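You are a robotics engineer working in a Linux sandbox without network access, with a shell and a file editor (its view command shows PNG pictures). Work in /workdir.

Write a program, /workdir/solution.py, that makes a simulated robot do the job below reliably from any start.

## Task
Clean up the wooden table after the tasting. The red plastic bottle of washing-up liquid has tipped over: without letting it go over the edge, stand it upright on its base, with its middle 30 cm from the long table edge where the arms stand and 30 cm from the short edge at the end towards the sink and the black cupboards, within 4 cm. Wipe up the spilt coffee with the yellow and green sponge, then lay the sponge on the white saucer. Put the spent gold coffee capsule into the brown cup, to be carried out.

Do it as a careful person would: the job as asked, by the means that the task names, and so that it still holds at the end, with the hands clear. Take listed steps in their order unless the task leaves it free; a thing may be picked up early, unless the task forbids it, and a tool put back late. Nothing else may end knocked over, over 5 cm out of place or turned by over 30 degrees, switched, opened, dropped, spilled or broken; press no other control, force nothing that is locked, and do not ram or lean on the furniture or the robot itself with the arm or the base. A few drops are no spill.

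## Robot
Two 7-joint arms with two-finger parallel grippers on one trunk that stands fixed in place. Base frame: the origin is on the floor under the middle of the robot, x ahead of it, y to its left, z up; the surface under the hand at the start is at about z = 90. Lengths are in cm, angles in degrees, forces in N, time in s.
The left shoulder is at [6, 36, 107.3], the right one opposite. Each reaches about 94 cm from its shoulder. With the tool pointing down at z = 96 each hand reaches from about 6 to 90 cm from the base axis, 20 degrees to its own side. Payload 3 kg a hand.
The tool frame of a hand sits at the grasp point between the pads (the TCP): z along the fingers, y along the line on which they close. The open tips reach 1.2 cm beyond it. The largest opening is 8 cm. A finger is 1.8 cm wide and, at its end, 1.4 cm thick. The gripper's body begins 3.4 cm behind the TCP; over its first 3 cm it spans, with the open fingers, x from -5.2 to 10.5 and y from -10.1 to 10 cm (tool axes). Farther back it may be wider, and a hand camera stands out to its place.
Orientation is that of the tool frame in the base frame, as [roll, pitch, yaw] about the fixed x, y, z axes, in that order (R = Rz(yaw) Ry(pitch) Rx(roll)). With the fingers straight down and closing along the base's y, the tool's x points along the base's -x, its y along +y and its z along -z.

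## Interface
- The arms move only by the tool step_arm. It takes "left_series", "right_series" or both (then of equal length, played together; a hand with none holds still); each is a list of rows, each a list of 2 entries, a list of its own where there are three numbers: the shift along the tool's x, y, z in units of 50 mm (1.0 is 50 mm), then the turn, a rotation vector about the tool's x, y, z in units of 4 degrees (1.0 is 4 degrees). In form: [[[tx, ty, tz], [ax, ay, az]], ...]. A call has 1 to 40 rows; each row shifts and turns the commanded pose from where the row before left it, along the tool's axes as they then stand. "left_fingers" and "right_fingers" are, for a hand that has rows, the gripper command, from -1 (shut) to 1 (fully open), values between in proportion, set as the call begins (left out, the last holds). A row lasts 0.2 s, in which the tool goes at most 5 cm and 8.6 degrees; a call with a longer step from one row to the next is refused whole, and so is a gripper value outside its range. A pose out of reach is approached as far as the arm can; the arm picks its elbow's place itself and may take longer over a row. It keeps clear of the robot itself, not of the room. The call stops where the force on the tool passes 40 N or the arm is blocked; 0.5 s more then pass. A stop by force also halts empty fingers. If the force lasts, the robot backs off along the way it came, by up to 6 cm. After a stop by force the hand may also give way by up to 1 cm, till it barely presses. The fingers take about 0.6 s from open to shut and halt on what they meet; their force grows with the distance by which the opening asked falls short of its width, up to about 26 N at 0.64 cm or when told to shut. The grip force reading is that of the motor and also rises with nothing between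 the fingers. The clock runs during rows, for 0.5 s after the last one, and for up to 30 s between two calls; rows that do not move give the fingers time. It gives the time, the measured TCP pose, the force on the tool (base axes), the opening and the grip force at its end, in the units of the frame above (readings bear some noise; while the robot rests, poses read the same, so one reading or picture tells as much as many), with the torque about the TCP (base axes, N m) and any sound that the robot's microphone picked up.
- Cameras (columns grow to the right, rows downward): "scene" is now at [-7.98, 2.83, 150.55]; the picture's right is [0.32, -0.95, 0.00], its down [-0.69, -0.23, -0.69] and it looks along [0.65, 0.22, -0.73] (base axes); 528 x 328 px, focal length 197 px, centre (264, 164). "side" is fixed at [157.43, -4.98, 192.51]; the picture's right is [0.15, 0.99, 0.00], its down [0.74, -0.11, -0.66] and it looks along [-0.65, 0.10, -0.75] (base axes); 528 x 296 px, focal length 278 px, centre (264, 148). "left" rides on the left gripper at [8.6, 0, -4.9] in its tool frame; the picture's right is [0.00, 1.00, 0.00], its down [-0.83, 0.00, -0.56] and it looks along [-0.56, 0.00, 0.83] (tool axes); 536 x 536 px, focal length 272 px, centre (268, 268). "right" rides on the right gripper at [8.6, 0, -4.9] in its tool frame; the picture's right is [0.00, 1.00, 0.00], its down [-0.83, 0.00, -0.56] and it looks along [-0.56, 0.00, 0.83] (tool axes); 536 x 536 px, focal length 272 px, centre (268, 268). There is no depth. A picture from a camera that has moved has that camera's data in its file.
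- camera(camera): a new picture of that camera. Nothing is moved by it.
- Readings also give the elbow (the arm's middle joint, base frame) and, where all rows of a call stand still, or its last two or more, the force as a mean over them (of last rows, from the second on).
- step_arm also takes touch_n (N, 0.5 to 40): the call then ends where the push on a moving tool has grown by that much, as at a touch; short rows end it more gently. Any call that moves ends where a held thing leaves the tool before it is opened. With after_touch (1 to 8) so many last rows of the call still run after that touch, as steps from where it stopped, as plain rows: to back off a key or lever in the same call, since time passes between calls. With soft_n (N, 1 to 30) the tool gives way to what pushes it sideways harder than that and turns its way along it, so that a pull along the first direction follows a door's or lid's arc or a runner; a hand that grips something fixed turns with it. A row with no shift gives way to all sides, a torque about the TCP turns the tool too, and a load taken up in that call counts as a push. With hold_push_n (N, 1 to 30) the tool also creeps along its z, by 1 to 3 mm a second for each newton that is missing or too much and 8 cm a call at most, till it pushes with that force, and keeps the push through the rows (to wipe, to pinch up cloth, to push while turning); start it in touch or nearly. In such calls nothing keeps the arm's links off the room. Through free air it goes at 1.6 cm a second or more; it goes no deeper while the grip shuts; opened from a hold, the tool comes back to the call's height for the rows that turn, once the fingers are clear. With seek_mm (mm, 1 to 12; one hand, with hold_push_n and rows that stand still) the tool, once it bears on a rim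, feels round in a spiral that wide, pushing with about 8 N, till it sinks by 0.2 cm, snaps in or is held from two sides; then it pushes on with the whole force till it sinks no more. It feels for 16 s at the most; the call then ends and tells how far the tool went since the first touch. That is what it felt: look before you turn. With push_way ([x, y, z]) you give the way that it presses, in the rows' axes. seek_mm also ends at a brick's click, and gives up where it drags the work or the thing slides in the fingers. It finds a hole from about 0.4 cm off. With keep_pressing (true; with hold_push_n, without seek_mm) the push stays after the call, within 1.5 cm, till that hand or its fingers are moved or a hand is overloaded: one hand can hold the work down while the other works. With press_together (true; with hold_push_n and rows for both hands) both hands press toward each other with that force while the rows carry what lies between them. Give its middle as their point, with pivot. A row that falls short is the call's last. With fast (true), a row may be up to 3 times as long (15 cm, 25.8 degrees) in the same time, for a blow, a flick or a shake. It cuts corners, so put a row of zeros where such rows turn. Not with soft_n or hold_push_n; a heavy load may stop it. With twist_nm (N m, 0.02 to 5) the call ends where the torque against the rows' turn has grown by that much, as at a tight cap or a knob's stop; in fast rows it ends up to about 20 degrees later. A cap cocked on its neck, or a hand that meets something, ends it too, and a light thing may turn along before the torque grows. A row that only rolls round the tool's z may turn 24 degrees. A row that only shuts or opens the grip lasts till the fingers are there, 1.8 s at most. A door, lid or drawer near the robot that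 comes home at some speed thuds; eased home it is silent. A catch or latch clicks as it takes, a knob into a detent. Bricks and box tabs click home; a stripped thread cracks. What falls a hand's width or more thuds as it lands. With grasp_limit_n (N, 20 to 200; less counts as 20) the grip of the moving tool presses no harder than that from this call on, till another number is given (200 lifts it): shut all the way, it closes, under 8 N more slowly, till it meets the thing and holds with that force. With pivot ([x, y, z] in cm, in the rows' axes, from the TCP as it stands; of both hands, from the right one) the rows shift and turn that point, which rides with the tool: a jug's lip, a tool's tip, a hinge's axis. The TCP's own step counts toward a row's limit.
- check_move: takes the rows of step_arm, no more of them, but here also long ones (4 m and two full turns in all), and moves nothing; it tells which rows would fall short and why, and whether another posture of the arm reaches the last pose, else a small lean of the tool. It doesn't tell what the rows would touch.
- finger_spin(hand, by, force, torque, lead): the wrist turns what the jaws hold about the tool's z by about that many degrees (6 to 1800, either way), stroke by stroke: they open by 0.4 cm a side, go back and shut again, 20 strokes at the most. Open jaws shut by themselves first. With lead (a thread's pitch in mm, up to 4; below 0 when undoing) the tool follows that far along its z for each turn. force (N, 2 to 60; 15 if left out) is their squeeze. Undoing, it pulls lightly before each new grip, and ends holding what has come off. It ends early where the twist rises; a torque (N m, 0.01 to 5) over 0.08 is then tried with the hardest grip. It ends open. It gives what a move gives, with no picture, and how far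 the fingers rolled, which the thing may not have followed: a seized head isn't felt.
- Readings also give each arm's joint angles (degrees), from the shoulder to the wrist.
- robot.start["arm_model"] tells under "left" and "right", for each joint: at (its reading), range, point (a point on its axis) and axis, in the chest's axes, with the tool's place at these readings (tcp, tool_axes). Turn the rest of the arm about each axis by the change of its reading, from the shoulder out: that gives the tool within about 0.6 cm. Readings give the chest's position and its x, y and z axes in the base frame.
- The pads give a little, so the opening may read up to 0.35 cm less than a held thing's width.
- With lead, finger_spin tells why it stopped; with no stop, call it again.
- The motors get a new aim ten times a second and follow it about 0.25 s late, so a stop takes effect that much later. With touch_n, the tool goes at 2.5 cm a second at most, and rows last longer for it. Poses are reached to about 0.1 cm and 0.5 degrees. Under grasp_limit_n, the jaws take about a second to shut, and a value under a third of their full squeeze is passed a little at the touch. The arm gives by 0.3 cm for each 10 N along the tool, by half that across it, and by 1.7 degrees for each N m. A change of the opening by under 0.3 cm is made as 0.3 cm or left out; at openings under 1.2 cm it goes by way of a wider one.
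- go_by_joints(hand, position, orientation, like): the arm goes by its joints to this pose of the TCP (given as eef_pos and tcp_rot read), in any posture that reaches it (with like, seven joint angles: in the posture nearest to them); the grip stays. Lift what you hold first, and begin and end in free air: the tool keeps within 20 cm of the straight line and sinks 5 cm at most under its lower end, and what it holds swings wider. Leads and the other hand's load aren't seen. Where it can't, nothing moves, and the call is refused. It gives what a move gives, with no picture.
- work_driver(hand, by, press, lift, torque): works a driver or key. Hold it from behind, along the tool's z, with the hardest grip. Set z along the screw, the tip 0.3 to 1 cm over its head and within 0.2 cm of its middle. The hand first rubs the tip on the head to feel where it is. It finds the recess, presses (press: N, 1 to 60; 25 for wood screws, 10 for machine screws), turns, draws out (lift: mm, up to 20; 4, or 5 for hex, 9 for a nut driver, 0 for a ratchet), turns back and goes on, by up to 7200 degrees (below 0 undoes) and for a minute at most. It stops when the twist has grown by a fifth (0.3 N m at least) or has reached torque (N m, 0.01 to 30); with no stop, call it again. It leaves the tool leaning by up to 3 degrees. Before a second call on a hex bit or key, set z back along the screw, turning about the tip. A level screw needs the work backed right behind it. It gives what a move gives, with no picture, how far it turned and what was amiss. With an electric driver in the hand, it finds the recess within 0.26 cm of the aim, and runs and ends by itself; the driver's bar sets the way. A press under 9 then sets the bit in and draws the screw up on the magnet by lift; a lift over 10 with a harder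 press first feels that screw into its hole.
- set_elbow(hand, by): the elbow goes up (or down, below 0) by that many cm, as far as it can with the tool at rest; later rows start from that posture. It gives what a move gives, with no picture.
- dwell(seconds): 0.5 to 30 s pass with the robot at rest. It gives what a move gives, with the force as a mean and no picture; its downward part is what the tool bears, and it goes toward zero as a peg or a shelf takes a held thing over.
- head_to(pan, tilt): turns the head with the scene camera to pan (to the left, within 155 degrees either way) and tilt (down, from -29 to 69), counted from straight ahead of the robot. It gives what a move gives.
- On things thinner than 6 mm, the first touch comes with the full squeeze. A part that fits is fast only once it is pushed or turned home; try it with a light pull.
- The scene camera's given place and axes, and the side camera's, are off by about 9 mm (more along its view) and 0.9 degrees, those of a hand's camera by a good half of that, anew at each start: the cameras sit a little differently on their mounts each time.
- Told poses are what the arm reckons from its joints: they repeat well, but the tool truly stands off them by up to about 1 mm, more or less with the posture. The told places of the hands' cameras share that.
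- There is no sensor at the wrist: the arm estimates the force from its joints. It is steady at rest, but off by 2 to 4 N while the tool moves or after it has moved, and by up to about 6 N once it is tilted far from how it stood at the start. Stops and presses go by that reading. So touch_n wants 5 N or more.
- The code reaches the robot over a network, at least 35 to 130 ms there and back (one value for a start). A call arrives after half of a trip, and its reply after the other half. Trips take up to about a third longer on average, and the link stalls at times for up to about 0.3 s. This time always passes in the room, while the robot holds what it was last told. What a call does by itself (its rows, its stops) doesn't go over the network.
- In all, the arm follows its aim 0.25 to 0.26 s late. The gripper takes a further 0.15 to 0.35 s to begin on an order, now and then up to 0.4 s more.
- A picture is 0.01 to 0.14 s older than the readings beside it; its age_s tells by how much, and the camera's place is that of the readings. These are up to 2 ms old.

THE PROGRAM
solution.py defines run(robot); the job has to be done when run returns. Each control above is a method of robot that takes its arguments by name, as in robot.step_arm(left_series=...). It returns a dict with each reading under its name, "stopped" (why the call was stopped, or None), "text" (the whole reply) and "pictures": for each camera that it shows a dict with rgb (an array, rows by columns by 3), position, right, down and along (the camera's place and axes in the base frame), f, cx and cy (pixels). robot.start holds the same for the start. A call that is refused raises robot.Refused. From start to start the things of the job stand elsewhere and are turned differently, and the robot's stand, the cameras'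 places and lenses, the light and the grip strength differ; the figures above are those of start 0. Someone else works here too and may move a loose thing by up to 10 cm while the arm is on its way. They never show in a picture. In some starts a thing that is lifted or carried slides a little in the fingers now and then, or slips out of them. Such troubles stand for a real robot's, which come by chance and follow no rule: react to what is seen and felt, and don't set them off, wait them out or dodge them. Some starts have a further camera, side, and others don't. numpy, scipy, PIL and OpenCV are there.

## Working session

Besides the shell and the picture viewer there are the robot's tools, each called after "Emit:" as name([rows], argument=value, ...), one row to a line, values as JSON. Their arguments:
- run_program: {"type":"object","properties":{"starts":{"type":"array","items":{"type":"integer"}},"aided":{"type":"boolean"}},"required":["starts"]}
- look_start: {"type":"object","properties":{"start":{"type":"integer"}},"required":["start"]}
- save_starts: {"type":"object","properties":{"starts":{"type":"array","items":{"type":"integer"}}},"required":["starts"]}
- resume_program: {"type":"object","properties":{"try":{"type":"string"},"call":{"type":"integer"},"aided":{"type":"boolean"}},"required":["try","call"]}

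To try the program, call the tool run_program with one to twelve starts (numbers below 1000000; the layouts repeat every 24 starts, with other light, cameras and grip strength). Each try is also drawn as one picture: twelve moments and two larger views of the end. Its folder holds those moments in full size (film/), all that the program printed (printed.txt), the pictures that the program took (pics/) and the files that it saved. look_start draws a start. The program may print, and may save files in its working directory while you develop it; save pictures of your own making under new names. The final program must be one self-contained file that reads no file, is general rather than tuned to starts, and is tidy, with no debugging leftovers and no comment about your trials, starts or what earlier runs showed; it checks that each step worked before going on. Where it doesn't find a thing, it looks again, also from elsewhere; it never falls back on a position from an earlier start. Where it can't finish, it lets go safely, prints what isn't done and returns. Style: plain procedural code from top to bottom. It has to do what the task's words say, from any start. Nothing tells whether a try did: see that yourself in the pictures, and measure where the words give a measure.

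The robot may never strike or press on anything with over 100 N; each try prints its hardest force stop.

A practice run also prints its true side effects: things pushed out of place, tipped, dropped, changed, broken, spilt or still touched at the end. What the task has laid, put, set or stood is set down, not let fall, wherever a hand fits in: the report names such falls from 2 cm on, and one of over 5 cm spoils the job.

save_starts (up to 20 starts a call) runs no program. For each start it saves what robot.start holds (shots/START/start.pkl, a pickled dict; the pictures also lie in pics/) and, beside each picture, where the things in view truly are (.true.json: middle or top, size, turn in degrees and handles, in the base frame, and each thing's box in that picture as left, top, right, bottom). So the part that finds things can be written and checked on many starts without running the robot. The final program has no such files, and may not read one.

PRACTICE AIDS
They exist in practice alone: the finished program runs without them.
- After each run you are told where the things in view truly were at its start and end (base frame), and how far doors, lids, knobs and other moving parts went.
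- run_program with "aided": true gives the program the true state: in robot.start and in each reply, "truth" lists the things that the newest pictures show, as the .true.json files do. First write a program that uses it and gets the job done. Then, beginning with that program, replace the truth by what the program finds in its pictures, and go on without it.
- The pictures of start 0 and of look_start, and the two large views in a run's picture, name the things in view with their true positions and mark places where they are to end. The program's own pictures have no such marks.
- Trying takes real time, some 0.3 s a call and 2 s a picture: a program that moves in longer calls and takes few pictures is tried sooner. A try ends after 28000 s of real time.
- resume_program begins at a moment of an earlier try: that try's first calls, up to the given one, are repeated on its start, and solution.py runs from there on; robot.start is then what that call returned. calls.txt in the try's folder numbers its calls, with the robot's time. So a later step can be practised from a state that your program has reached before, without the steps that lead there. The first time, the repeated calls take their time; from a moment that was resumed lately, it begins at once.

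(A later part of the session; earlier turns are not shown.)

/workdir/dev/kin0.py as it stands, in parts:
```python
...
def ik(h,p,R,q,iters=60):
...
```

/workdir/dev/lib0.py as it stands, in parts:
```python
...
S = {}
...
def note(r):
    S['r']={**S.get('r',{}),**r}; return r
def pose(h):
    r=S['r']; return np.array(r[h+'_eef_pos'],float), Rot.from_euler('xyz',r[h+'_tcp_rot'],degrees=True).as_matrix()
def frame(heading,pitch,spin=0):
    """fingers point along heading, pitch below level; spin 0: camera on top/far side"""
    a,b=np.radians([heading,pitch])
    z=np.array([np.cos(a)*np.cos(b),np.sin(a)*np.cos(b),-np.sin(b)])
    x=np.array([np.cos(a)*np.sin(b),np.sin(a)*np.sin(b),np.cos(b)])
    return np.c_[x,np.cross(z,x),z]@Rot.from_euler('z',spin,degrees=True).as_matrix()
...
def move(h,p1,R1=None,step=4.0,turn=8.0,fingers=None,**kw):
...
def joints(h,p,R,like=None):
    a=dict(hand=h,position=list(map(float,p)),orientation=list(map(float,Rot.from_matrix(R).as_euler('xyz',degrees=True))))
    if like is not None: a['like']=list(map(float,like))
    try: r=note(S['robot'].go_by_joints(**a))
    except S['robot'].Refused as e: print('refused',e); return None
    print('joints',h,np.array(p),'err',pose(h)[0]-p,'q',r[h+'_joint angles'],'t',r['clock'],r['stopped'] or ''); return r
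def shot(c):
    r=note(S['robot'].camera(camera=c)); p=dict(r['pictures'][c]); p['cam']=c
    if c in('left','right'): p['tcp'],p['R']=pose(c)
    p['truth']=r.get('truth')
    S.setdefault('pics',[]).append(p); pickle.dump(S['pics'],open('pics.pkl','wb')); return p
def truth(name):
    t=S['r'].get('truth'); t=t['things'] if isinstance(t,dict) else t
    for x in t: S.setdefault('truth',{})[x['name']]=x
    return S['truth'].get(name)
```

Emit:
run_program(starts=[12,17], aided=true)

```text
start 12: the program ran to its end; ended at 33 s after 19 calls; force stops 0; side effects: saucer was pushed out of place; sponge was laid on the spill, not wiped over it; picture: runs/015_start12/film.png
truly, at the start (base frame, cm): washing-up liquid middle [47.9, 11.0, 92.5], turned -86.0 degrees; tasting table top [70.0, 12.5, 90.0], turned -90.0 degrees; sponge middle [34.0, 67.0, 91.6]; saucer middle [57.6, 8.5, 92.1], turned -117.0 degrees; coffee capsule middle [71.4, 43.9, 91.3], turned -136.0 degrees; coffee cup middle [96.5, 26.3, 92.9], turned -20.0 degrees; kitchen scale tare button middle [47.4, 54.7, 91.9], slid to -0.0 (shut 0.0, open 0.2); tamper middle [32.0, 10.2, 94.1], turned -90.0 degrees; kitchen scale middle [56.0, 60.2, 90.9], turned -90.0 degrees
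truly, at the end (base frame, cm): washing-up liquid middle [48.0, -9.0, 92.5], turned -86.0 degrees; tasting table top [70.0, 12.5, 90.0], turned -90.0 degrees; sponge middle [34.0, 67.0, 91.6]; saucer middle [58.2, 8.2, 91.0], turned -118.0 degrees; coffee capsule middle [71.4, 43.9, 91.3], turned -136.0 degrees; coffee cup middle [96.5, 26.3, 92.9], turned -20.0 degrees; tamper middle [32.0, 10.2, 94.1], turned -90.0 degrees; kitchen scale tare button middle [47.4, 54.7, 91.9], slid to -0.0 (shut 0.0, open 0.2); kitchen scale middle [56.0, 60.2, 90.9], turned -90.0 degrees
truly, parts that move: kitchen scale tare button slides from 0 (shut) to 2 (open) mm: -0 at the start, -0 to -0 on the way, -0 at the end
 14.2, 111.2, -7.4, 47.5, -129.7] t 14.0 
   truth {'name': 'saucer', 'centre': [57.6, 8.5, 92.1], 'size': [15.0, 14.8, 2.0], 'yaw': -117.0, 'tilt': 22, 'foot_top_z': [88.4, 95.8]}
grip right -1 w 7.73 37.2 F [-0.8, 0.6, 2.2] t 16.4 
   truth {'name': 'washing-up liquid', 'centre': [47.9, 11.0, 92.5], 'size': [7.8, 5.0, 22.5], 'yaw': -86.0, 'tilt': 90, 'foot_top_z': [89.8, 95.2]}
   truth {'name': 'saucer', 'centre': [57.6, 8.5, 92.1], 'size': [15.0, 14.8, 2.0], 'yaw': -117.0, 'tilt': 22, 'foot_top_z': [88.4, 95.8]}
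move right [46.15 10.88 93.7 ] err [ 0.07 -0.04  0.04] rot 0.1 F [-0.6, -0.6, -3.9] T [0.0, -0.2, -0.19] w 7.73 36.8 q [35.8, 21.3, 14.5, 111.1, -7.2, 48.5, -129.9] t 17.6 
   truth {'name': 'saucer', 'centre': [58.0, 8.3, 91.4], 'size': [15.0, 14.8, 2.0], 'yaw': -118.0, 'tilt': 8, 'foot_top_z': [89.3, 93.5]}
move right [46.15 10.88 94.7 ] err [-0.02  0.02 -0.07] rot 0.1 F [0.1, 0.0, -5.1] T [-0.17, 0.0, -0.05] w 7.73 37.1 q [35.7, 20.6, 14.7, 110.8, -6.9, 49.7, -130.0] t 18.8 
   truth {'name': 'saucer', 'centre': [58.2, 8.2, 91.0], 'size': [15.0, 14.8, 2.0], 'yaw': -118.0, 'tilt': 0, 'foot_top_z': [90.0, 92.0]}
move right [46.15 10.88 96.7 ] err [-0.07 -0.05 -0.01] rot 0.1 F [-0.9, 0.4, -5.4] T [-0.12, -0.1, -0.11] w 7.73 37.0 q [35.3, 18.7, 15.2, 110.2, -6.2, 52.0, -130.4] t 20.6 
   truth {'name': 'saucer', 'centre': [58.2, 8.2, 91.0], 'size': [15.0, 14.8, 2.0], 'yaw': -118.0, 'tilt': 0, 'foot_top_z': [90.0, 92.0]}
move right [ 46.15  10.88 100.7 ] err [ 0.01 -0.04 -0.04] rot 0.1 F [0.8, 0.5, -6.3] T [-0.07, 0.11, -0.11] w 7.73 36.8 q [34.7, 16.0, 15.9, 107.9, -5.2, 57.0, -131.2] t 23.4 
   truth {'name': 'saucer', 'centre': [58.2, 8.2, 91.0], 'size': [15.0, 14.8, 2.0], 'yaw': -118.0, 'tilt': 0, 'foot_top_z': [90.0, 92.0]}
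move right [ 46.15  -9.12 100.7 ] err [ 0.04 -0.08 -0.13] rot 0.1 F [0.6, 1.9, -3.4] T [-0.2, 0.05, -0.05] w 7.73 36.8 q [23.8, -6.3, 9.8, 136.2, 1.2, 50.1, -151.2] t 25.2 
move right [46.15 -9.12 90.7 ] err [ 0.09 -0.01  1.96] rot 0.2 F [-0.5, 0.5, -2.2] T [-0.12, -0.07, 0.08] w 7.73 37.0 q [23.6, 2.2, 10.0, 139.9, -0.6, 37.8, -149.9] t 29.4 stopped in row 18 (right hand): the force on the tool changed by as much as was asked; the commanded pose now lies on the row's line, as far along as the tool got
grip right 1 w 7.99 0.2 F [-0.4, 0.5, 2.0] t 31.1 
move right [ 46.24  -9.14 112.66] err [0.04 0.03 0.07] rot 0.1 F [-0.1, -0.1, 0.7] T [-0.19, 0.01, -0.07] w 7.99 0.0 q [23.7, -13.4, 9.3, 124.9, 2.3, 68.1, -152.2] t 32.6

start 17: the program ran to its end; ended at 33 s after 19 calls; force stops 0; side effects: sponge was laid on the spill, not wiped over it; picture: runs/015_start17/film.png
truly, at the start (base frame, cm): washing-up liquid middle [46.6, -1.7, 93.5], turned -90.0 degrees; tasting table top [70.0, 2.4, 90.0], turned -90.0 degrees; sponge middle [30.9, 53.1, 91.6]; saucer middle [52.5, -1.9, 91.7], turned -153.0 degrees; coffee capsule middle [76.7, 13.9, 91.3], turned -147.0 degrees; coffee cup middle [94.5, 7.9, 92.9], turned 132.0 degrees; kitchen scale tare button middle [47.4, 42.8, 91.9], slid to -0.0 (shut 0.0, open 0.2); kitchen scale middle [56.0, 48.3, 90.9], turned -90.0 degrees; coffee bag middle [89.2, -13.1, 99.2], turned -109.0 degrees
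truly, at the end (base frame, cm): washing-up liquid middle [46.8, -21.8, 92.5], turned -90.0 degrees; tasting table top [70.0, 2.4, 90.0], turned -90.0 degrees; sponge middle [30.9, 53.1, 91.6]; saucer middle [52.8, -1.9, 91.0], turned -153.0 degrees; coffee capsule middle [76.7, 13.9, 91.3], turned -147.0 degrees; coffee cup middle [94.5, 7.9, 92.9], turned 132.0 degrees; tamper middle [32.0, -1.7, 94.1], turned -90.0 degrees; kitchen scale tare button middle [47.4, 42.8, 91.9], slid to -0.0 (shut 0.0, open 0.2); kitchen scale middle [56.0, 48.3, 90.9], turned -90.0 degrees
truly, parts that move: kitchen scale tare button slides from 0 (shut) to 2 (open) mm: -0 at the start, -0 to -0 on the way, -0 at the end
 -2.2, 41.3, -136.6] t 13.8 
   truth {'name': 'saucer', 'centre': [52.5, -1.9, 91.7], 'size': [15.0, 14.8, 2.0], 'yaw': -153.0, 'tilt': 14, 'foot_top_z': [88.2, 95.3]}
grip right -1 w 7.74 21.7 F [0.4, -0.8, 0.2] t 16.0 
   truth {'name': 'washing-up liquid', 'centre': [46.6, -1.7, 93.5], 'size': [7.8, 5.0, 22.5], 'yaw': -90.0, 'tilt': 85, 'foot_top_z': [89.8, 97.1]}
   truth {'name': 'saucer', 'centre': [52.5, -1.9, 91.7], 'size': [15.0, 14.8, 2.0], 'yaw': -153.0, 'tilt': 14, 'foot_top_z': [88.2, 95.3]}
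move right [44.85 -1.7  94.7 ] err [ 0.04 -0.01 -0.1 ] rot 0.0 F [-0.6, -0.5, -3.7] T [0.18, -0.31, 0.03] w 7.74 21.9 q [29.0, 5.2, 12.5, 132.4, -1.9, 42.5, -136.9] t 17.2 
   truth {'name': 'saucer', 'centre': [52.8, -1.9, 91.1], 'size': [15.0, 14.8, 2.0], 'yaw': -153.0, 'tilt': 2, 'foot_top_z': [89.7, 92.6]}
move right [44.85 -1.7  95.7 ] err [ 0.04 -0.04  0.16] rot 0.0 F [-0.2, 0.3, -5.6] T [0.13, -0.22, -0.04] w 7.74 22.1 q [28.9, 3.9, 12.6, 132.0, -1.4, 44.3, -137.3] t 18.4 
   truth {'name': 'saucer', 'centre': [52.8, -1.9, 91.0], 'size': [15.0, 14.8, 2.0], 'yaw': -153.0, 'tilt': 0, 'foot_top_z': [90.0, 92.0]}
move right [44.85 -1.7  97.7 ] err [-0.07  0.01 -0.01] rot 0.0 F [-0.4, 0.0, -4.5] T [0.14, -0.17, -0.14] w 7.74 21.8 q [28.8, 2.0, 12.8, 131.2, -0.8, 46.9, -137.6] t 20.0 
   truth {'name': 'saucer', 'centre': [52.8, -1.9, 91.0], 'size': [15.0, 14.8, 2.0], 'yaw': -153.0, 'tilt': 0, 'foot_top_z': [90.0, 92.0]}
move right [ 44.85  -1.7  101.7 ] err [ 0.05  0.01 -0.08] rot 0.0 F [-0.5, 0.0, -5.6] T [0.2, -0.17, -0.05] w 7.74 21.7 q [28.6, -1.3, 12.8, 128.7, 0.2, 52.7, -138.4] t 22.8 
   truth {'name': 'saucer', 'centre': [52.8, -1.9, 91.0], 'size': [15.0, 14.8, 2.0], 'yaw': -153.0, 'tilt': 0, 'foot_top_z': [90.0, 92.0]}
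move right [ 44.85 -21.7  101.7 ] err [ 0.03 -0.03  0.06] rot 0.1 F [0.5, -0.5, -5.0] T [0.06, -0.1, -0.14] w 7.74 21.9 q [20.1, -19.3, 0.1, 147.7, -0.1, 51.4, -159.5] t 24.8 
move right [ 44.85 -21.7   91.7 ] err [ 0.13 -0.03  1.12] rot 0.1 F [0.2, -0.9, -1.5] T [0.25, -0.17, 0.06] w 7.74 22.0 q [20.4, -8.5, -0.2, 152.6, -0.3, 35.8, -159.4] t 29.4 stopped in row 20 (right hand): the force on the tool changed by as much as was asked; the commanded pose now lies on the row's line, as far along as the tool got
grip right 1 w 8.01 0.0 F [0.3, -0.6, 1.3] t 31.0 
move right [ 44.98 -21.73 112.82] err [-0.01 -0.03  0.04] rot 0.0 F [1.1, 0.2, 0.7] T [0.12, -0.09, 0.06] w 8.01 0.1 q [21.1, -25.5, -0.9, 136.2, -0.5, 69.2, -159.2] t 32.8
```

```bash
cd /workdir && cat runs/015_start12/calls.txt | head -12; cat > dev/e10.py <<'EOF'
def run(robot):
    S['robot']=robot; note(robot.start)
    for i in range(30):
        move('right',pose('right')[0]+[0,0,0.12],step=0.4)
        t=truth('saucer'); print(t)
        if t['tilt']<=LIMIT: break
EOF
(cat dev/lib0.py; echo "LIMIT=5"; cat dev/e10.py) > solution.py
```

```text
1 1.6 s step_arm
2 9.4 s step_arm
3 9.5 s camera
4 10.9 s step_arm
5 11.0 s camera
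6 14.0 s step_arm
7 14.1 s camera
8 14.2 s camera
9 16.4 s step_arm
10 17.6 s step_arm
11 18.8 s step_arm
12 20.6 s step_arm
```

Emit:
resume_program(try="runs/015_start12", call=10, aided=true)

```text
start 12: the program ran to its end; ended at 19 s after 2 calls; force stops 0; side effects: soap is still touched; sponge was laid on the spill, not wiped over it; picture: runs/016_start12/film.png
truly, at the start (base frame, cm): washing-up liquid middle [47.9, 11.0, 92.5], turned -86.0 degrees; tasting table top [70.0, 12.5, 90.0], turned -90.0 degrees; sponge middle [34.0, 67.0, 91.6]; saucer middle [57.6, 8.5, 92.1], turned -117.0 degrees; coffee capsule middle [71.4, 43.9, 91.3], turned -136.0 degrees; coffee cup middle [96.5, 26.3, 92.9], turned -20.0 degrees; kitchen scale tare button middle [47.4, 54.7, 91.9], slid to -0.0 (shut 0.0, open 0.2); tamper middle [32.0, 10.2, 94.1], turned -90.0 degrees; kitchen scale middle [56.0, 60.2, 90.9], turned -90.0 degrees
truly, at the end (base frame, cm): washing-up liquid middle [47.8, 10.9, 93.8], turned -86.0 degrees; tasting table top [70.0, 12.5, 90.0], turned -90.0 degrees; sponge middle [34.0, 67.0, 91.6]; saucer middle [58.1, 8.2, 91.2], turned -118.0 degrees; coffee capsule middle [71.4, 43.9, 91.3], turned -136.0 degrees; coffee cup middle [96.5, 26.3, 92.9], turned -20.0 degrees; tamper middle [32.0, 10.2, 94.1], turned -90.0 degrees; kitchen scale tare button middle [47.4, 54.7, 91.9], slid to -0.0 (shut 0.0, open 0.2); kitchen scale middle [56.0, 60.2, 90.9], turned -90.0 degrees
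truly, parts that move: kitchen scale tare button slides from 0 (shut) to 2 (open) mm: -0 at the start, -0 to -0 on the way, -0 at the end
move right [46.21 10.85 93.87] err [ 0.    0.01 -0.08] rot 0.0 F [-0.6, -0.2, -4.0] T [0.01, -0.22, -0.13] w 7.73 36.6 q [35.8, 21.3, 14.5, 111.1, -7.2, 48.6, -129.9] t 18.3 
{'name': 'saucer', 'centre': [58.0, 8.3, 91.4], 'size': [15.0, 14.8, 2.0], 'yaw': -118.0, 'tilt': 7, 'foot_top_z': [89.4, 93.3]}
move right [46.21 10.86 93.91] err [-0.03 -0.04  0.01] rot 0.0 F [-0.5, -0.3, -3.1] T [-0.07, -0.11, -0.19] w 7.73 36.9 q [35.8, 21.1, 14.5, 111.2, -7.1, 48.7, -129.9] t 19.1 
{'name': 'saucer', 'centre': [58.1, 8.2, 91.3], 'size': [15.0, 14.8, 2.0], 'yaw': -118.0, 'tilt': 5, 'foot_top_z': [89.5, 93.0]}
```

```bash
cd /workdir && (cat dev/lib0.py; echo "LIMIT=3"; sed 's/0.12/0.1/' dev/e10.py) > solution.py
```

```text
(no output)
```

Emit:
resume_program(try="runs/015_start12", call=10, aided=true)

```text
start 12: the program ran to its end; ended at 21 s after 4 calls; force stops 0; side effects: soap is still touched; sponge was laid on the spill, not wiped over it; picture: runs/017_start12/film.png
truly, at the start (base frame, cm): washing-up liquid middle [47.9, 11.0, 92.5], turned -86.0 degrees; tasting table top [70.0, 12.5, 90.0], turned -90.0 degrees; sponge middle [34.0, 67.0, 91.6]; saucer middle [57.6, 8.5, 92.1], turned -117.0 degrees; coffee capsule middle [71.4, 43.9, 91.3], turned -136.0 degrees; coffee cup middle [96.5, 26.3, 92.9], turned -20.0 degrees; kitchen scale tare button middle [47.4, 54.7, 91.9], slid to -0.0 (shut 0.0, open 0.2); tamper middle [32.0, 10.2, 94.1], turned -90.0 degrees; kitchen scale middle [56.0, 60.2, 90.9], turned -90.0 degrees
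truly, at the end (base frame, cm): washing-up liquid middle [47.9, 10.9, 93.9], turned -86.0 degrees; tasting table top [70.0, 12.5, 90.0], turned -90.0 degrees; sponge middle [34.0, 67.0, 91.6]; saucer middle [58.1, 8.2, 91.2], turned -118.0 degrees; coffee capsule middle [71.4, 43.9, 91.3], turned -136.0 degrees; coffee cup middle [96.5, 26.3, 92.9], turned -20.0 degrees; tamper middle [32.0, 10.2, 94.1], turned -90.0 degrees; kitchen scale tare button middle [47.4, 54.7, 91.9], slid to -0.0 (shut 0.0, open 0.2); kitchen scale middle [56.0, 60.2, 90.9], turned -90.0 degrees
truly, parts that move: kitchen scale tare button slides from 0 (shut) to 2 (open) mm: -0 at the start, -0 to -0 on the way, -0 at the end
move right [46.21 10.85 93.85] err [ 0.    0.01 -0.06] rot 0.0 F [-0.6, -0.2, -4.0] T [0.01, -0.22, -0.13] w 7.73 36.6 q [35.8, 21.3, 14.5, 111.1, -7.2, 48.6, -129.9] t 18.3 
{'name': 'saucer', 'centre': [58.0, 8.3, 91.4], 'size': [15.0, 14.8, 2.0], 'yaw': -118.0, 'tilt': 7, 'foot_top_z': [89.4, 93.3]}
move right [46.21 10.86 93.89] err [ 0.03 -0.01 -0.02] rot 0.0 F [-0.5, 0.0, -3.9] T [-0.03, -0.17, -0.18] w 7.73 36.9 q [35.8, 21.2, 14.5, 111.0, -7.2, 48.7, -129.9] t 19.1 
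{'name': 'saucer', 'centre': [58.1, 8.3, 91.3], 'size': [15.0, 14.8, 2.0], 'yaw': -118.0, 'tilt': 6, 'foot_top_z': [89.5, 93.1]}
move right [46.24 10.85 93.97] err [-0.08 -0.01  0.02] rot 0.1 F [-1.6, 0.1, -3.2] T [-0.02, -0.15, -0.19] w 7.73 37.5 q [35.8, 21.0, 14.6, 111.1, -7.1, 48.8, -130.0] t 19.9 
{'name': 'saucer', 'centre': [58.1, 8.2, 91.2], 'size': [15.0, 14.8, 2.0], 'yaw': -118.0, 'tilt': 4, 'foot_top_z': [89.7, 92.7]}
move right [46.16 10.84 94.09] err [ 0.05  0.   -0.04] rot 0.1 F [-0.4, 0.1, -3.3] T [-0.05, -0.11, -0.17] w 7.73 37.1 q [35.8, 21.0, 14.6, 111.1, -7.1, 48.9, -129.9] t 20.7 
{'name': 'saucer', 'centre': [58.1, 8.2, 91.2], 'size': [15.0, 14.8, 2.0], 'yaw': -118.0, 'tilt': 3, 'foot_top_z': [89.7, 92.6]}
```

```bash
cd /workdir && python3 -c "
import pickle
st=pickle.load(open('shots/0/start.pkl','rb'))
for h in ('left','right'):
    print(h); 
    for k,v in st['arm_model'][h].items(): print(' ',k,v)
print({k:v for k,v in st.items() if k not in ('pictures','arm_model','text')})
for s in range(24):
    st=pickle.load(open(f'shots/{s}/start.pkl','rb')); print(s,st['left_eef_pos'],st['left_tcp_rot'],st['right_eef_pos'],st['right_tcp_rot'],st.get('head pan, tilt'),[round(p['f']) for p in st['pictures'].values()])
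"; cat dev/mont.py; python3 dev/mont.py dev/m.png 4 0.9 $(for s in 0 1 2 3 4 5 6 7 8 9 10 11; do echo shots/$s/pics/000_scene.png; done); python3 dev/mont.py dev/m1.png 4 0.9 $(for s in 12 13 14 15 16 17 18 19 20 21 22 23; do echo shots/$s/pics/000_scene.png; done)
```

```text
left
  at [-15.45, -18.58, -1.09, 110.97, -0.35, 87.59, -16.48]
  range [[-164.0, 164.0], [-99.0, 99.0], [-164.0, 164.0], [6.0, 174.0], [-164.0, 164.0], [-33.0, 179.0], [-209.0, 119.0]]
  point [[6.0, 36.0, 0.0], [6.0, 36.0, 0.0], [-3.71, 33.32, 29.95], [3.79, 35.55, 32.58], [40.89, 46.58, 39.22], [40.89, 46.58, 39.22], [49.34, 49.08, 28.53]]
  axis [[0.0, 0.0, -1.0], [-0.2665, 0.9638, 0.0], [0.3071, 0.0849, -0.9479], [-0.2839, 0.9588, -0.0061], [-0.9581, -0.2834, 0.0417], [-0.2836, 0.9589, 0.0001], [-0.0004, -0.0002, 1.0]]
  slides [False, False, False, False, False, False, False]
  tcp [49.34, 49.08, 18.53]
  tool_axes [[-1.0, 0.0001, -0.0004], [0.0001, 1.0, 0.0002], [0.0004, 0.0002, -1.0]]
right
  at [33.7, -0.55, 5.01, 86.41, 0.07, 94.15, 38.71]
  range [[-164.0, 164.0], [-99.0, 99.0], [-164.0, 164.0], [6.0, 174.0], [-164.0, 164.0], [-33.0, 179.0], [-209.0, 119.0]]
  point [[6.0, -36.0, 0.0], [6.0, -36.0, 0.0], [5.75, -36.17, 31.6], [12.19, -31.01, 31.68], [41.61, -7.42, 42.67], [41.61, -7.42, 42.67], [48.47, -1.92, 31.97]]
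  axis [[0.0, 0.0, 1.0], [-0.5548, 0.832, 0.0], [-0.0079, -0.0053, 1.0], [-0.6253, 0.7803, -0.0008], [0.7783, 0.6238, 0.0721], [-0.6254, 0.7803, 0.0004], [-0.0006, 0.0001, -1.0]]
  slides [False, False, False, False, False, False, False]
  tcp [48.46, -1.92, 21.97]
  tool_axes [[-1.0, 0.0, 0.0006], [0.0, 1.0, 0.0001], [-0.0006, 0.0001, -1.0]]
{'stopped': None, 'clock': 0.0, 'left_eef_pos': [49.34, 49.08, 125.83], 'left_tcp_rot': [-180.0, 0.0, 180.0], 'left_force': [0.0, 0.0, 0.0], 'left_torque': [0.0, 0.0, 0.0], 'left_grip_width': 8.0, 'left_finger_force': 0.0, 'left_joint angles': [-15.5, -18.6, -1.1, 111.0, -0.4, 87.6, -16.5], 'left_elbow': [3.8, 35.6, 139.9], 'right_eef_pos': [48.45, -1.93, 129.26], 'right_tcp_rot': [-180.0, 0.0, 180.0], 'right_force': [0.0, 0.0, 0.0], 'right_torque': [0.0, 0.0, 0.0], 'right_grip_width': 8.0, 'right_finger_force': 0.1, 'right_joint angles': [33.7, -0.5, 5.0, 86.4, 0.1, 94.2, 38.7], 'right_elbow': [12.2, -30.99, 139.0], 'chest position': [0.0, -0.01, 107.29], 'chest axes': [[1.0, 0.0, 0.0], [0.0, 1.0, 0.0], [0.0, 0.0, 1.0]], 'head pan, tilt': [18.5, 46.6]}
0 [49.34, 49.08, 125.83] [-180.0, 0.0, 180.0] [48.45, -1.93, 129.26] [-180.0, 0.0, 180.0] [18.5, 46.6] [197, 272, 272, 278]
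1 [47.93, 43.92, 127.71] [180.0, 0.1, -180.0] [48.48, 0.36, 127.03] [-180.0, 0.0, 180.0] [11.0, 46.7] [214, 272, 272, 371]
2 [51.38, 37.56, 124.82] [-179.9, 0.1, -180.0] [48.05, -6.82, 131.43] [-180.0, 0.0, 180.0] [3.5, 36.1] [214, 272, 272, 327]
3 [39.39, 46.98, 123.61] [-180.0, 0.0, -180.0] [47.89, 7.78, 123.97] [180.0, 0.1, -180.0] [19.4, 44.4] [214, 272, 272, 382]
4 [40.37, 37.75, 133.55] [-180.0, -0.1, -180.0] [48.39, -3.65, 130.69] [-180.0, 0.0, -180.0] [11.8, 46.2] [212, 272, 272, 384]
5 [54.98, -3.29, 125.61] [180.0, 0.0, 179.9] [40.88, -45.45, 128.48] [-180.0, 0.0, -180.0] [-5.9, 43.3] [268, 272, 272, 280]
6 [58.45, 28.5, 129.05] [180.0, 0.0, -180.0] [55.36, -21.5, 130.22] [-180.0, 0.1, 179.9] [1.4, 33.7] [199, 272, 272, 316]
7 [60.26, 26.94, 125.92] [-180.0, 0.0, 179.9] [58.13, -22.02, 128.48] [180.0, 0.0, -180.0] [-4.6, 44.0] [239, 272, 272, 399]
8 [41.46, 30.74, 128.39] [-180.0, 0.1, 179.9] [47.37, -10.27, 131.48] [179.9, 0.1, 180.0] [3.7, 38.3] [260, 272, 272, 264]
9 [37.29, 36.74, 129.0] [180.0, 0.0, 179.9] [48.38, -3.48, 129.18] [-180.0, 0.0, -180.0] [10.0, 38.9] [230, 272, 272, 371]
10 [46.5, 44.5, 127.22] [179.9, -0.1, 179.9] [48.13, -6.26, 131.87] [180.0, 0.0, 180.0] [7.3, 37.6] [219, 272, 272, 305]
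11 [54.42, 32.89, 132.61] [180.0, 0.0, -179.9] [50.64, -18.99, 130.05] [180.0, 0.1, -180.0] [4.0, 38.0] [236, 272, 272, 217]
12 [44.65, 44.41, 124.29] [-180.0, 0.0, -180.0] [48.46, 2.42, 126.36] [-180.0, 0.0, -180.0] [8.4, 46.1] [269, 272, 272, 386]
13 [53.62, 26.99, 124.78] [-180.0, -0.1, -180.0] [47.55, -9.61, 124.21] [-180.0, 0.0, 180.0] [8.0, 44.5] [240, 272, 272, 277]
14 [57.83, 29.96, 127.39] [180.0, 0.0, 180.0] [50.45, -22.62, 132.25] [179.9, -0.1, -179.9] [3.6, 45.0] [210, 272, 272, 382]
15 [47.81, 18.72, 124.49] [-180.0, 0.0, 180.0] [46.0, -27.12, 127.89] [180.0, 0.0, -180.0] [-4.5, 48.1] [236, 272, 272, 253]
16 [57.01, 27.31, 124.8] [-180.0, 0.0, -180.0] [57.96, -23.4, 132.52] [-180.0, 0.0, 180.0] [2.5, 35.4] [217, 272, 272, 355]
17 [53.63, 34.47, 130.83] [179.9, -0.1, -179.8] [59.43, -15.67, 128.17] [180.0, 0.0, 180.0] [1.4, 49.3] [222, 272, 272, 405]
18 [55.82, 3.85, 123.69] [180.0, 0.0, 179.9] [39.25, -36.12, 124.57] [180.0, -0.1, -180.0] [-13.2, 39.7] [204, 272, 272, 278]
19 [42.59, 35.53, 123.24] [180.0, -0.1, -179.9] [48.42, -2.63, 130.75] [-180.0, 0.0, -180.0] [4.9, 34.9] [209, 272, 272, 352]
20 [48.18, 31.08, 128.2] [180.0, 0.0, 180.0] [45.95, -15.53, 132.11] [179.9, 0.1, 179.9] [3.3, 38.5] [204, 272, 272, 237]
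21 [47.45, 34.31, 129.94] [-180.0, 0.0, 180.0] [54.91, -9.0, 130.47] [180.0, -0.2, -180.0] [8.5, 36.8] [234, 272, 272, 335]
22 [47.76, 29.18, 126.31] [-180.0, 0.0, -180.0] [48.95, -16.17, 124.08] [-180.0, 0.0, 179.9] [2.7, 49.9] [213, 272, 272, 243]
23 [35.85, 36.82, 133.29] [180.0, 0.0, -180.0] [48.44, 2.98, 124.42] [179.9, 0.0, -180.0] [14.8, 41.2] [234, 272, 272, 367]
import sys,cv2,numpy as np
def mont(files,out,cols,scale=1.0,labels=None):
    ims=[]
    for i,f in enumerate(files):
        im=cv2.imread(f) if isinstance(f,str) else f
        if im is None: continue
        im=cv2.resize(im,None,fx=scale,fy=scale,interpolation=cv2.INTER_AREA if scale<1 else cv2.INTER_CUBIC)
        if labels: cv2.putText(im,str(labels[i]),(4,16),0,0.55,(0,255,0),2)
        ims.append(im)
    h=max(i.shape[0] for i in ims); w=max(i.shape[1] for i in ims)
    rows=(len(ims)+cols-1)//cols
    M=np.zeros((rows*h,cols*w,3),np.uint8)
    for k,im in enumerate(ims):
        M[k//cols*h:k//cols*h+im.shape[0],k%cols*w:k%cols*w+im.shape[1]]=im
    cv2.imwrite(out,M)
if __name__=='__main__':
    out=sys.argv[1]; cols=int(sys.argv[2]); sc=float(sys.argv[3]); fs=sys.argv[4:]
    mont(fs,out,cols,sc,[f.split('/')[-1][:-4] for f in fs])
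```

View /workdir/dev/m.png

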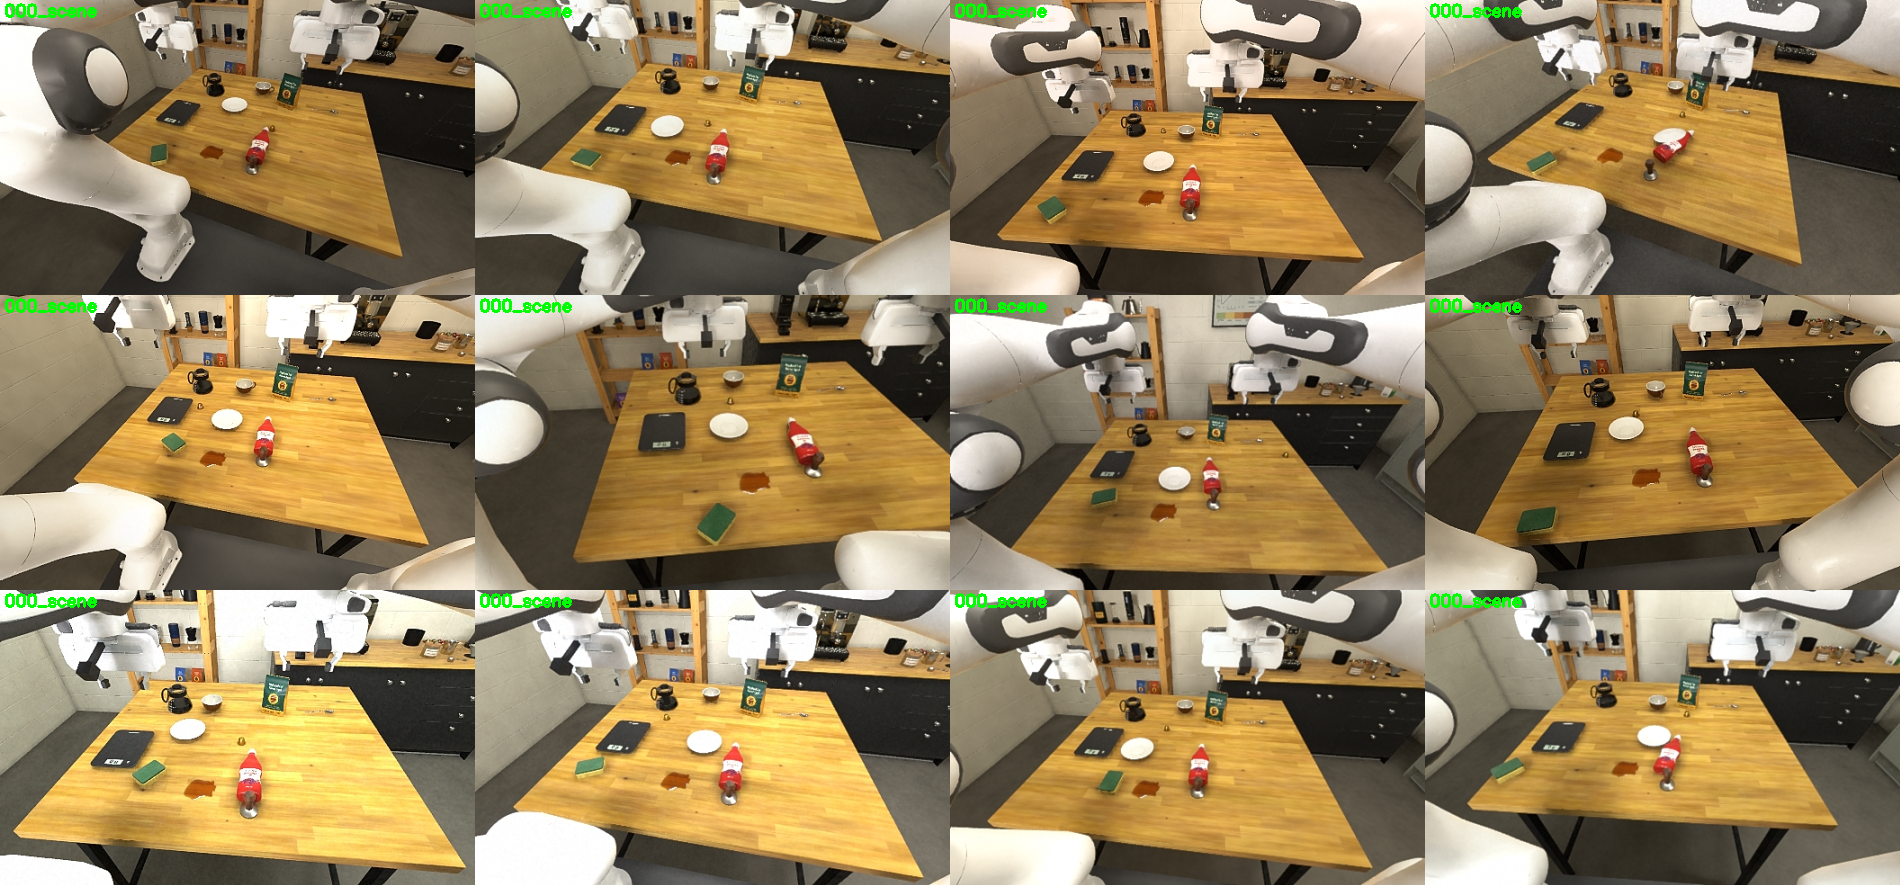

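```bash
cd /workdir && df -h . | tail -1 && cat > dev/e11.py <<'EOF'
SH={'left':np.array([6,36.]),'right':np.array([6,-36.])}
def go(h,p,R):
    p=np.array(p,float); d=p[:2]-SH[h]; az=np.degrees(np.arctan2(d[1],d[0])); sg=1 if h=='right' else -1
    hd=np.degrees(np.arctan2(R[1,0]+R[1,2],R[0,0]+R[0,2]))
    q7=(-180+sg*(az-hd)+205)%360-205
    q,e=ik(h,p,R,[sg*az,10,0,100,0,90,q7])
    return joints(h,p,R,q)
def az(h,p):
    d=np.array(p[:2])-SH[h]; return np.degrees(np.arctan2(d[1],d[0]))
def park(h):
    p=[28,62 if h=='left' else -62,128]; go(h,p,frame(az(h,p),80))
def run(robot):
    S['robot']=robot; note(robot.start); S['model']=robot.start['arm_model']
    import time
    S['pics']=[]
    for c,p in robot.start['pictures'].items():
        if c=='side': continue
        p=dict(p); p['cam']=c; p['truth']=robot.start.get('truth'); p['tag']='start'
        if c in SH: p['tcp'],p['R']=pose(c)
        S['pics'].append(p)
    T=truth('tasting table')['top']
    park('right')
    for h,sg in (('left',1),('right',-1)):
        y=T[1]+sg*22; p=[6+np.sqrt(78**2-(y-SH[h][1])**2),y,126]
        go(h,p,frame(az(h,p),56)); shot(h)['tag']='far'
        p=[T[0]-32,T[1]+sg*24,128]
        go(h,p,frame(az(h,p),66)); shot(h)['tag']='near'
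        park(h)
    shot('scene')['tag']='scene'
    B=truth('washing-up liquid'); b=np.array(B['centre']); hd=B['yaw']+90
    g=b+frame(hd,0)[:,2]*(7-11.25); 
    go('right',[g[0],g[1],120],frame(hd,90)); move('right',[g[0],g[1],102]); shot('right')['tag']='bottle'; move('right',[g[0],g[1],122]); park('right')
    c=np.array(truth('sponge')['centre'])
    go('left',[c[0],c[1],120],frame(az('left',c)+40,90)); move('left',[c[0],c[1],101]); shot('left')['tag']='sponge'; move('left',[c[0],c[1],122]); park('left')
    c=np.array(truth('coffee capsule')['centre']); h=min(SH,key=lambda h:np.linalg.norm(c[:2]-SH[h]))
    D=np.linalg.norm(c[:2]-SH[h]); R=frame(az(h,c),75 if D<80 else 52); g=c-R[:,2]*(11 if D<80 else 17)
    if go(h,np.r_[g[:2]-frame(az(h,c),0)[:2,2]*5,120],R): move(h,g,touch_n=6); shot(h)['tag']='capsule'
    pickle.dump(S['pics'],open('pics.pkl','wb'))
    pickle.dump((S['log'],S['model']),open('log.pkl','wb'))
def print(*a): S.setdefault('log',[]).append(' '.join(map(str,a)))
EOF
cat dev/lib0.py dev/kin0.py dev/e11.py > solution.py
```

```text
/dev/vda        252G  1.8G   80G   3% /
```

Emit:
run_program(starts=[0,3,5], aided=true)

```text
start 0: the program ran to its end; ended at 55 s after 25 calls; force stops 0; side effects: sponge was laid on the spill, not wiped over it; picture: runs/018_start0/film.png
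truly, at the start (base frame, cm): washing-up liquid middle [49.9, 13.1, 92.5], turned -91.0 degrees; tasting table top [70.0, 22.5, 90.0], turned -90.0 degrees; sponge middle [29.1, 53.3, 91.6]; saucer middle [77.1, 35.9, 91.0], turned -175.0 degrees; coffee capsule middle [63.7, 10.3, 91.3], turned 37.0 degrees; coffee cup middle [98.1, 22.7, 92.9], turned 102.0 degrees; kitchen scale tare button middle [51.4, 57.5, 91.9], slid to -0.0 (shut 0.0, open 0.2); kitchen scale middle [60.0, 63.0, 90.9], turned -90.0 degrees; tamper middle [35.9, 13.0, 94.1], turned -90.0 degrees
truly, at the end (base frame, cm): washing-up liquid middle [49.9, 13.1, 92.5], turned -91.0 degrees; tasting table top [70.0, 22.5, 90.0], turned -90.0 degrees; sponge middle [29.1, 53.3, 91.6]; saucer middle [77.1, 35.9, 91.0], turned -175.0 degrees; coffee capsule middle [63.7, 10.3, 91.3], turned 37.0 degrees; coffee cup middle [98.1, 22.7, 92.9], turned 102.0 degrees; tamper middle [35.9, 13.0, 94.1], turned -90.0 degrees; coffee bag middle [89.2, 6.9, 99.2], turned -109.0 degrees; teaspoon middle [90.0, -15.0, 90.7], turned -90.0 degrees
truly, parts that move: kitchen scale tare button slides from 0 (shut) to 2 (open) mm: -0 at the start, -0 to -0 on the way, -0 at the end

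start 3: the program ran to its end; ended at 52 s after 25 calls; force stops 0; side effects: sponge was laid on the spill, not wiped over it; picture: runs/018_start3/film.png
truly, at the start (base frame, cm): washing-up liquid middle [52.8, 17.9, 92.5], turned -115.0 degrees; tasting table top [70.0, 32.4, 90.0], turned -90.0 degrees; sponge middle [24.9, 66.3, 91.6]; saucer middle [57.3, 22.8, 93.5], turned -3.0 degrees; coffee capsule middle [77.0, 21.8, 91.3], turned 127.0 degrees; coffee cup middle [100.6, 32.5, 92.9], turned 179.0 degrees; tamper middle [34.6, 23.0, 94.1], turned -90.0 degrees; kitchen scale tare button middle [50.0, 67.5, 91.9], slid to -0.0 (shut 0.0, open 0.2)
truly, at the end (base frame, cm): washing-up liquid middle [52.8, 17.9, 92.5], turned -115.0 degrees; tasting table top [70.0, 32.4, 90.0], turned -90.0 degrees; sponge middle [24.9, 66.3, 91.6]; saucer middle [57.3, 22.8, 93.5], turned -3.0 degrees; coffee capsule middle [77.0, 21.8, 91.3], turned 127.0 degrees; coffee cup middle [100.6, 32.5, 92.9], turned 179.0 degrees; coffee bag middle [89.2, 16.9, 99.2], turned -109.0 degrees; teaspoon middle [90.0, -5.0, 90.7], turned -90.0 degrees; tamper middle [34.6, 23.0, 94.1], turned -90.0 degrees; server lid middle [88.3, 63.3, 101.7], turned -86.0 degrees; coffee server middle [88.2, 64.4, 96.0], turned -86.0 degrees
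truly, parts that move: kitchen scale tare button slides from 0 (shut) to 2 (open) mm: -0 at the start, -0 to -0 on the way, -0 at the end

start 5: the program ran to its end; ended at 55 s after 25 calls; force stops 0; side effects: sponge was laid on the spill, not wiped over it; picture: runs/018_start5/film.png
truly, at the start (base frame, cm): washing-up liquid middle [55.5, -36.9, 92.5], turned -91.0 degrees; tasting table top [70.0, -27.5, 90.0], turned -90.0 degrees; sponge middle [25.1, -3.8, 91.6]; saucer middle [65.9, -12.4, 91.0], turned -109.0 degrees; coffee capsule middle [83.9, -15.6, 91.3], turned -117.0 degrees; coffee cup middle [99.4, -19.4, 92.9], turned 156.0 degrees; kitchen scale tare button middle [57.0, 7.5, 91.9], slid to -0.0 (shut 0.0, open 0.2); tamper middle [41.5, -37.0, 94.1], turned -90.0 degrees; kitchen scale middle [65.6, 13.0, 90.9], turned -90.0 degrees; server lid middle [88.3, 3.3, 101.7], turned -86.0 degrees
truly, at the end (base frame, cm): washing-up liquid middle [55.5, -36.9, 92.5], turned -91.0 degrees; tasting table top [70.0, -27.5, 90.0], turned -90.0 degrees; sponge middle [25.1, -3.8, 91.6]; saucer middle [65.9, -12.4, 91.0], turned -109.0 degrees; coffee capsule middle [83.9, -15.6, 91.3], turned -117.0 degrees; coffee cup middle [99.4, -19.4, 92.9], turned 156.0 degrees; server lid middle [88.3, 3.3, 101.7], turned -86.0 degrees; coffee server middle [88.2, 4.4, 96.0], turned -86.0 degrees; coffee bag middle [89.2, -43.1, 99.2], turned -109.0 degrees; kitchen scale middle [65.6, 13.0, 90.9], turned -90.0 degrees; tamper middle [41.5, -37.0, 94.1], turned -90.0 degrees
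truly, parts that move: kitchen scale tare button slides from 0 (shut) to 2 (open) mm: -0 at the start, -0 to -0 on the way, -0 at the end
```

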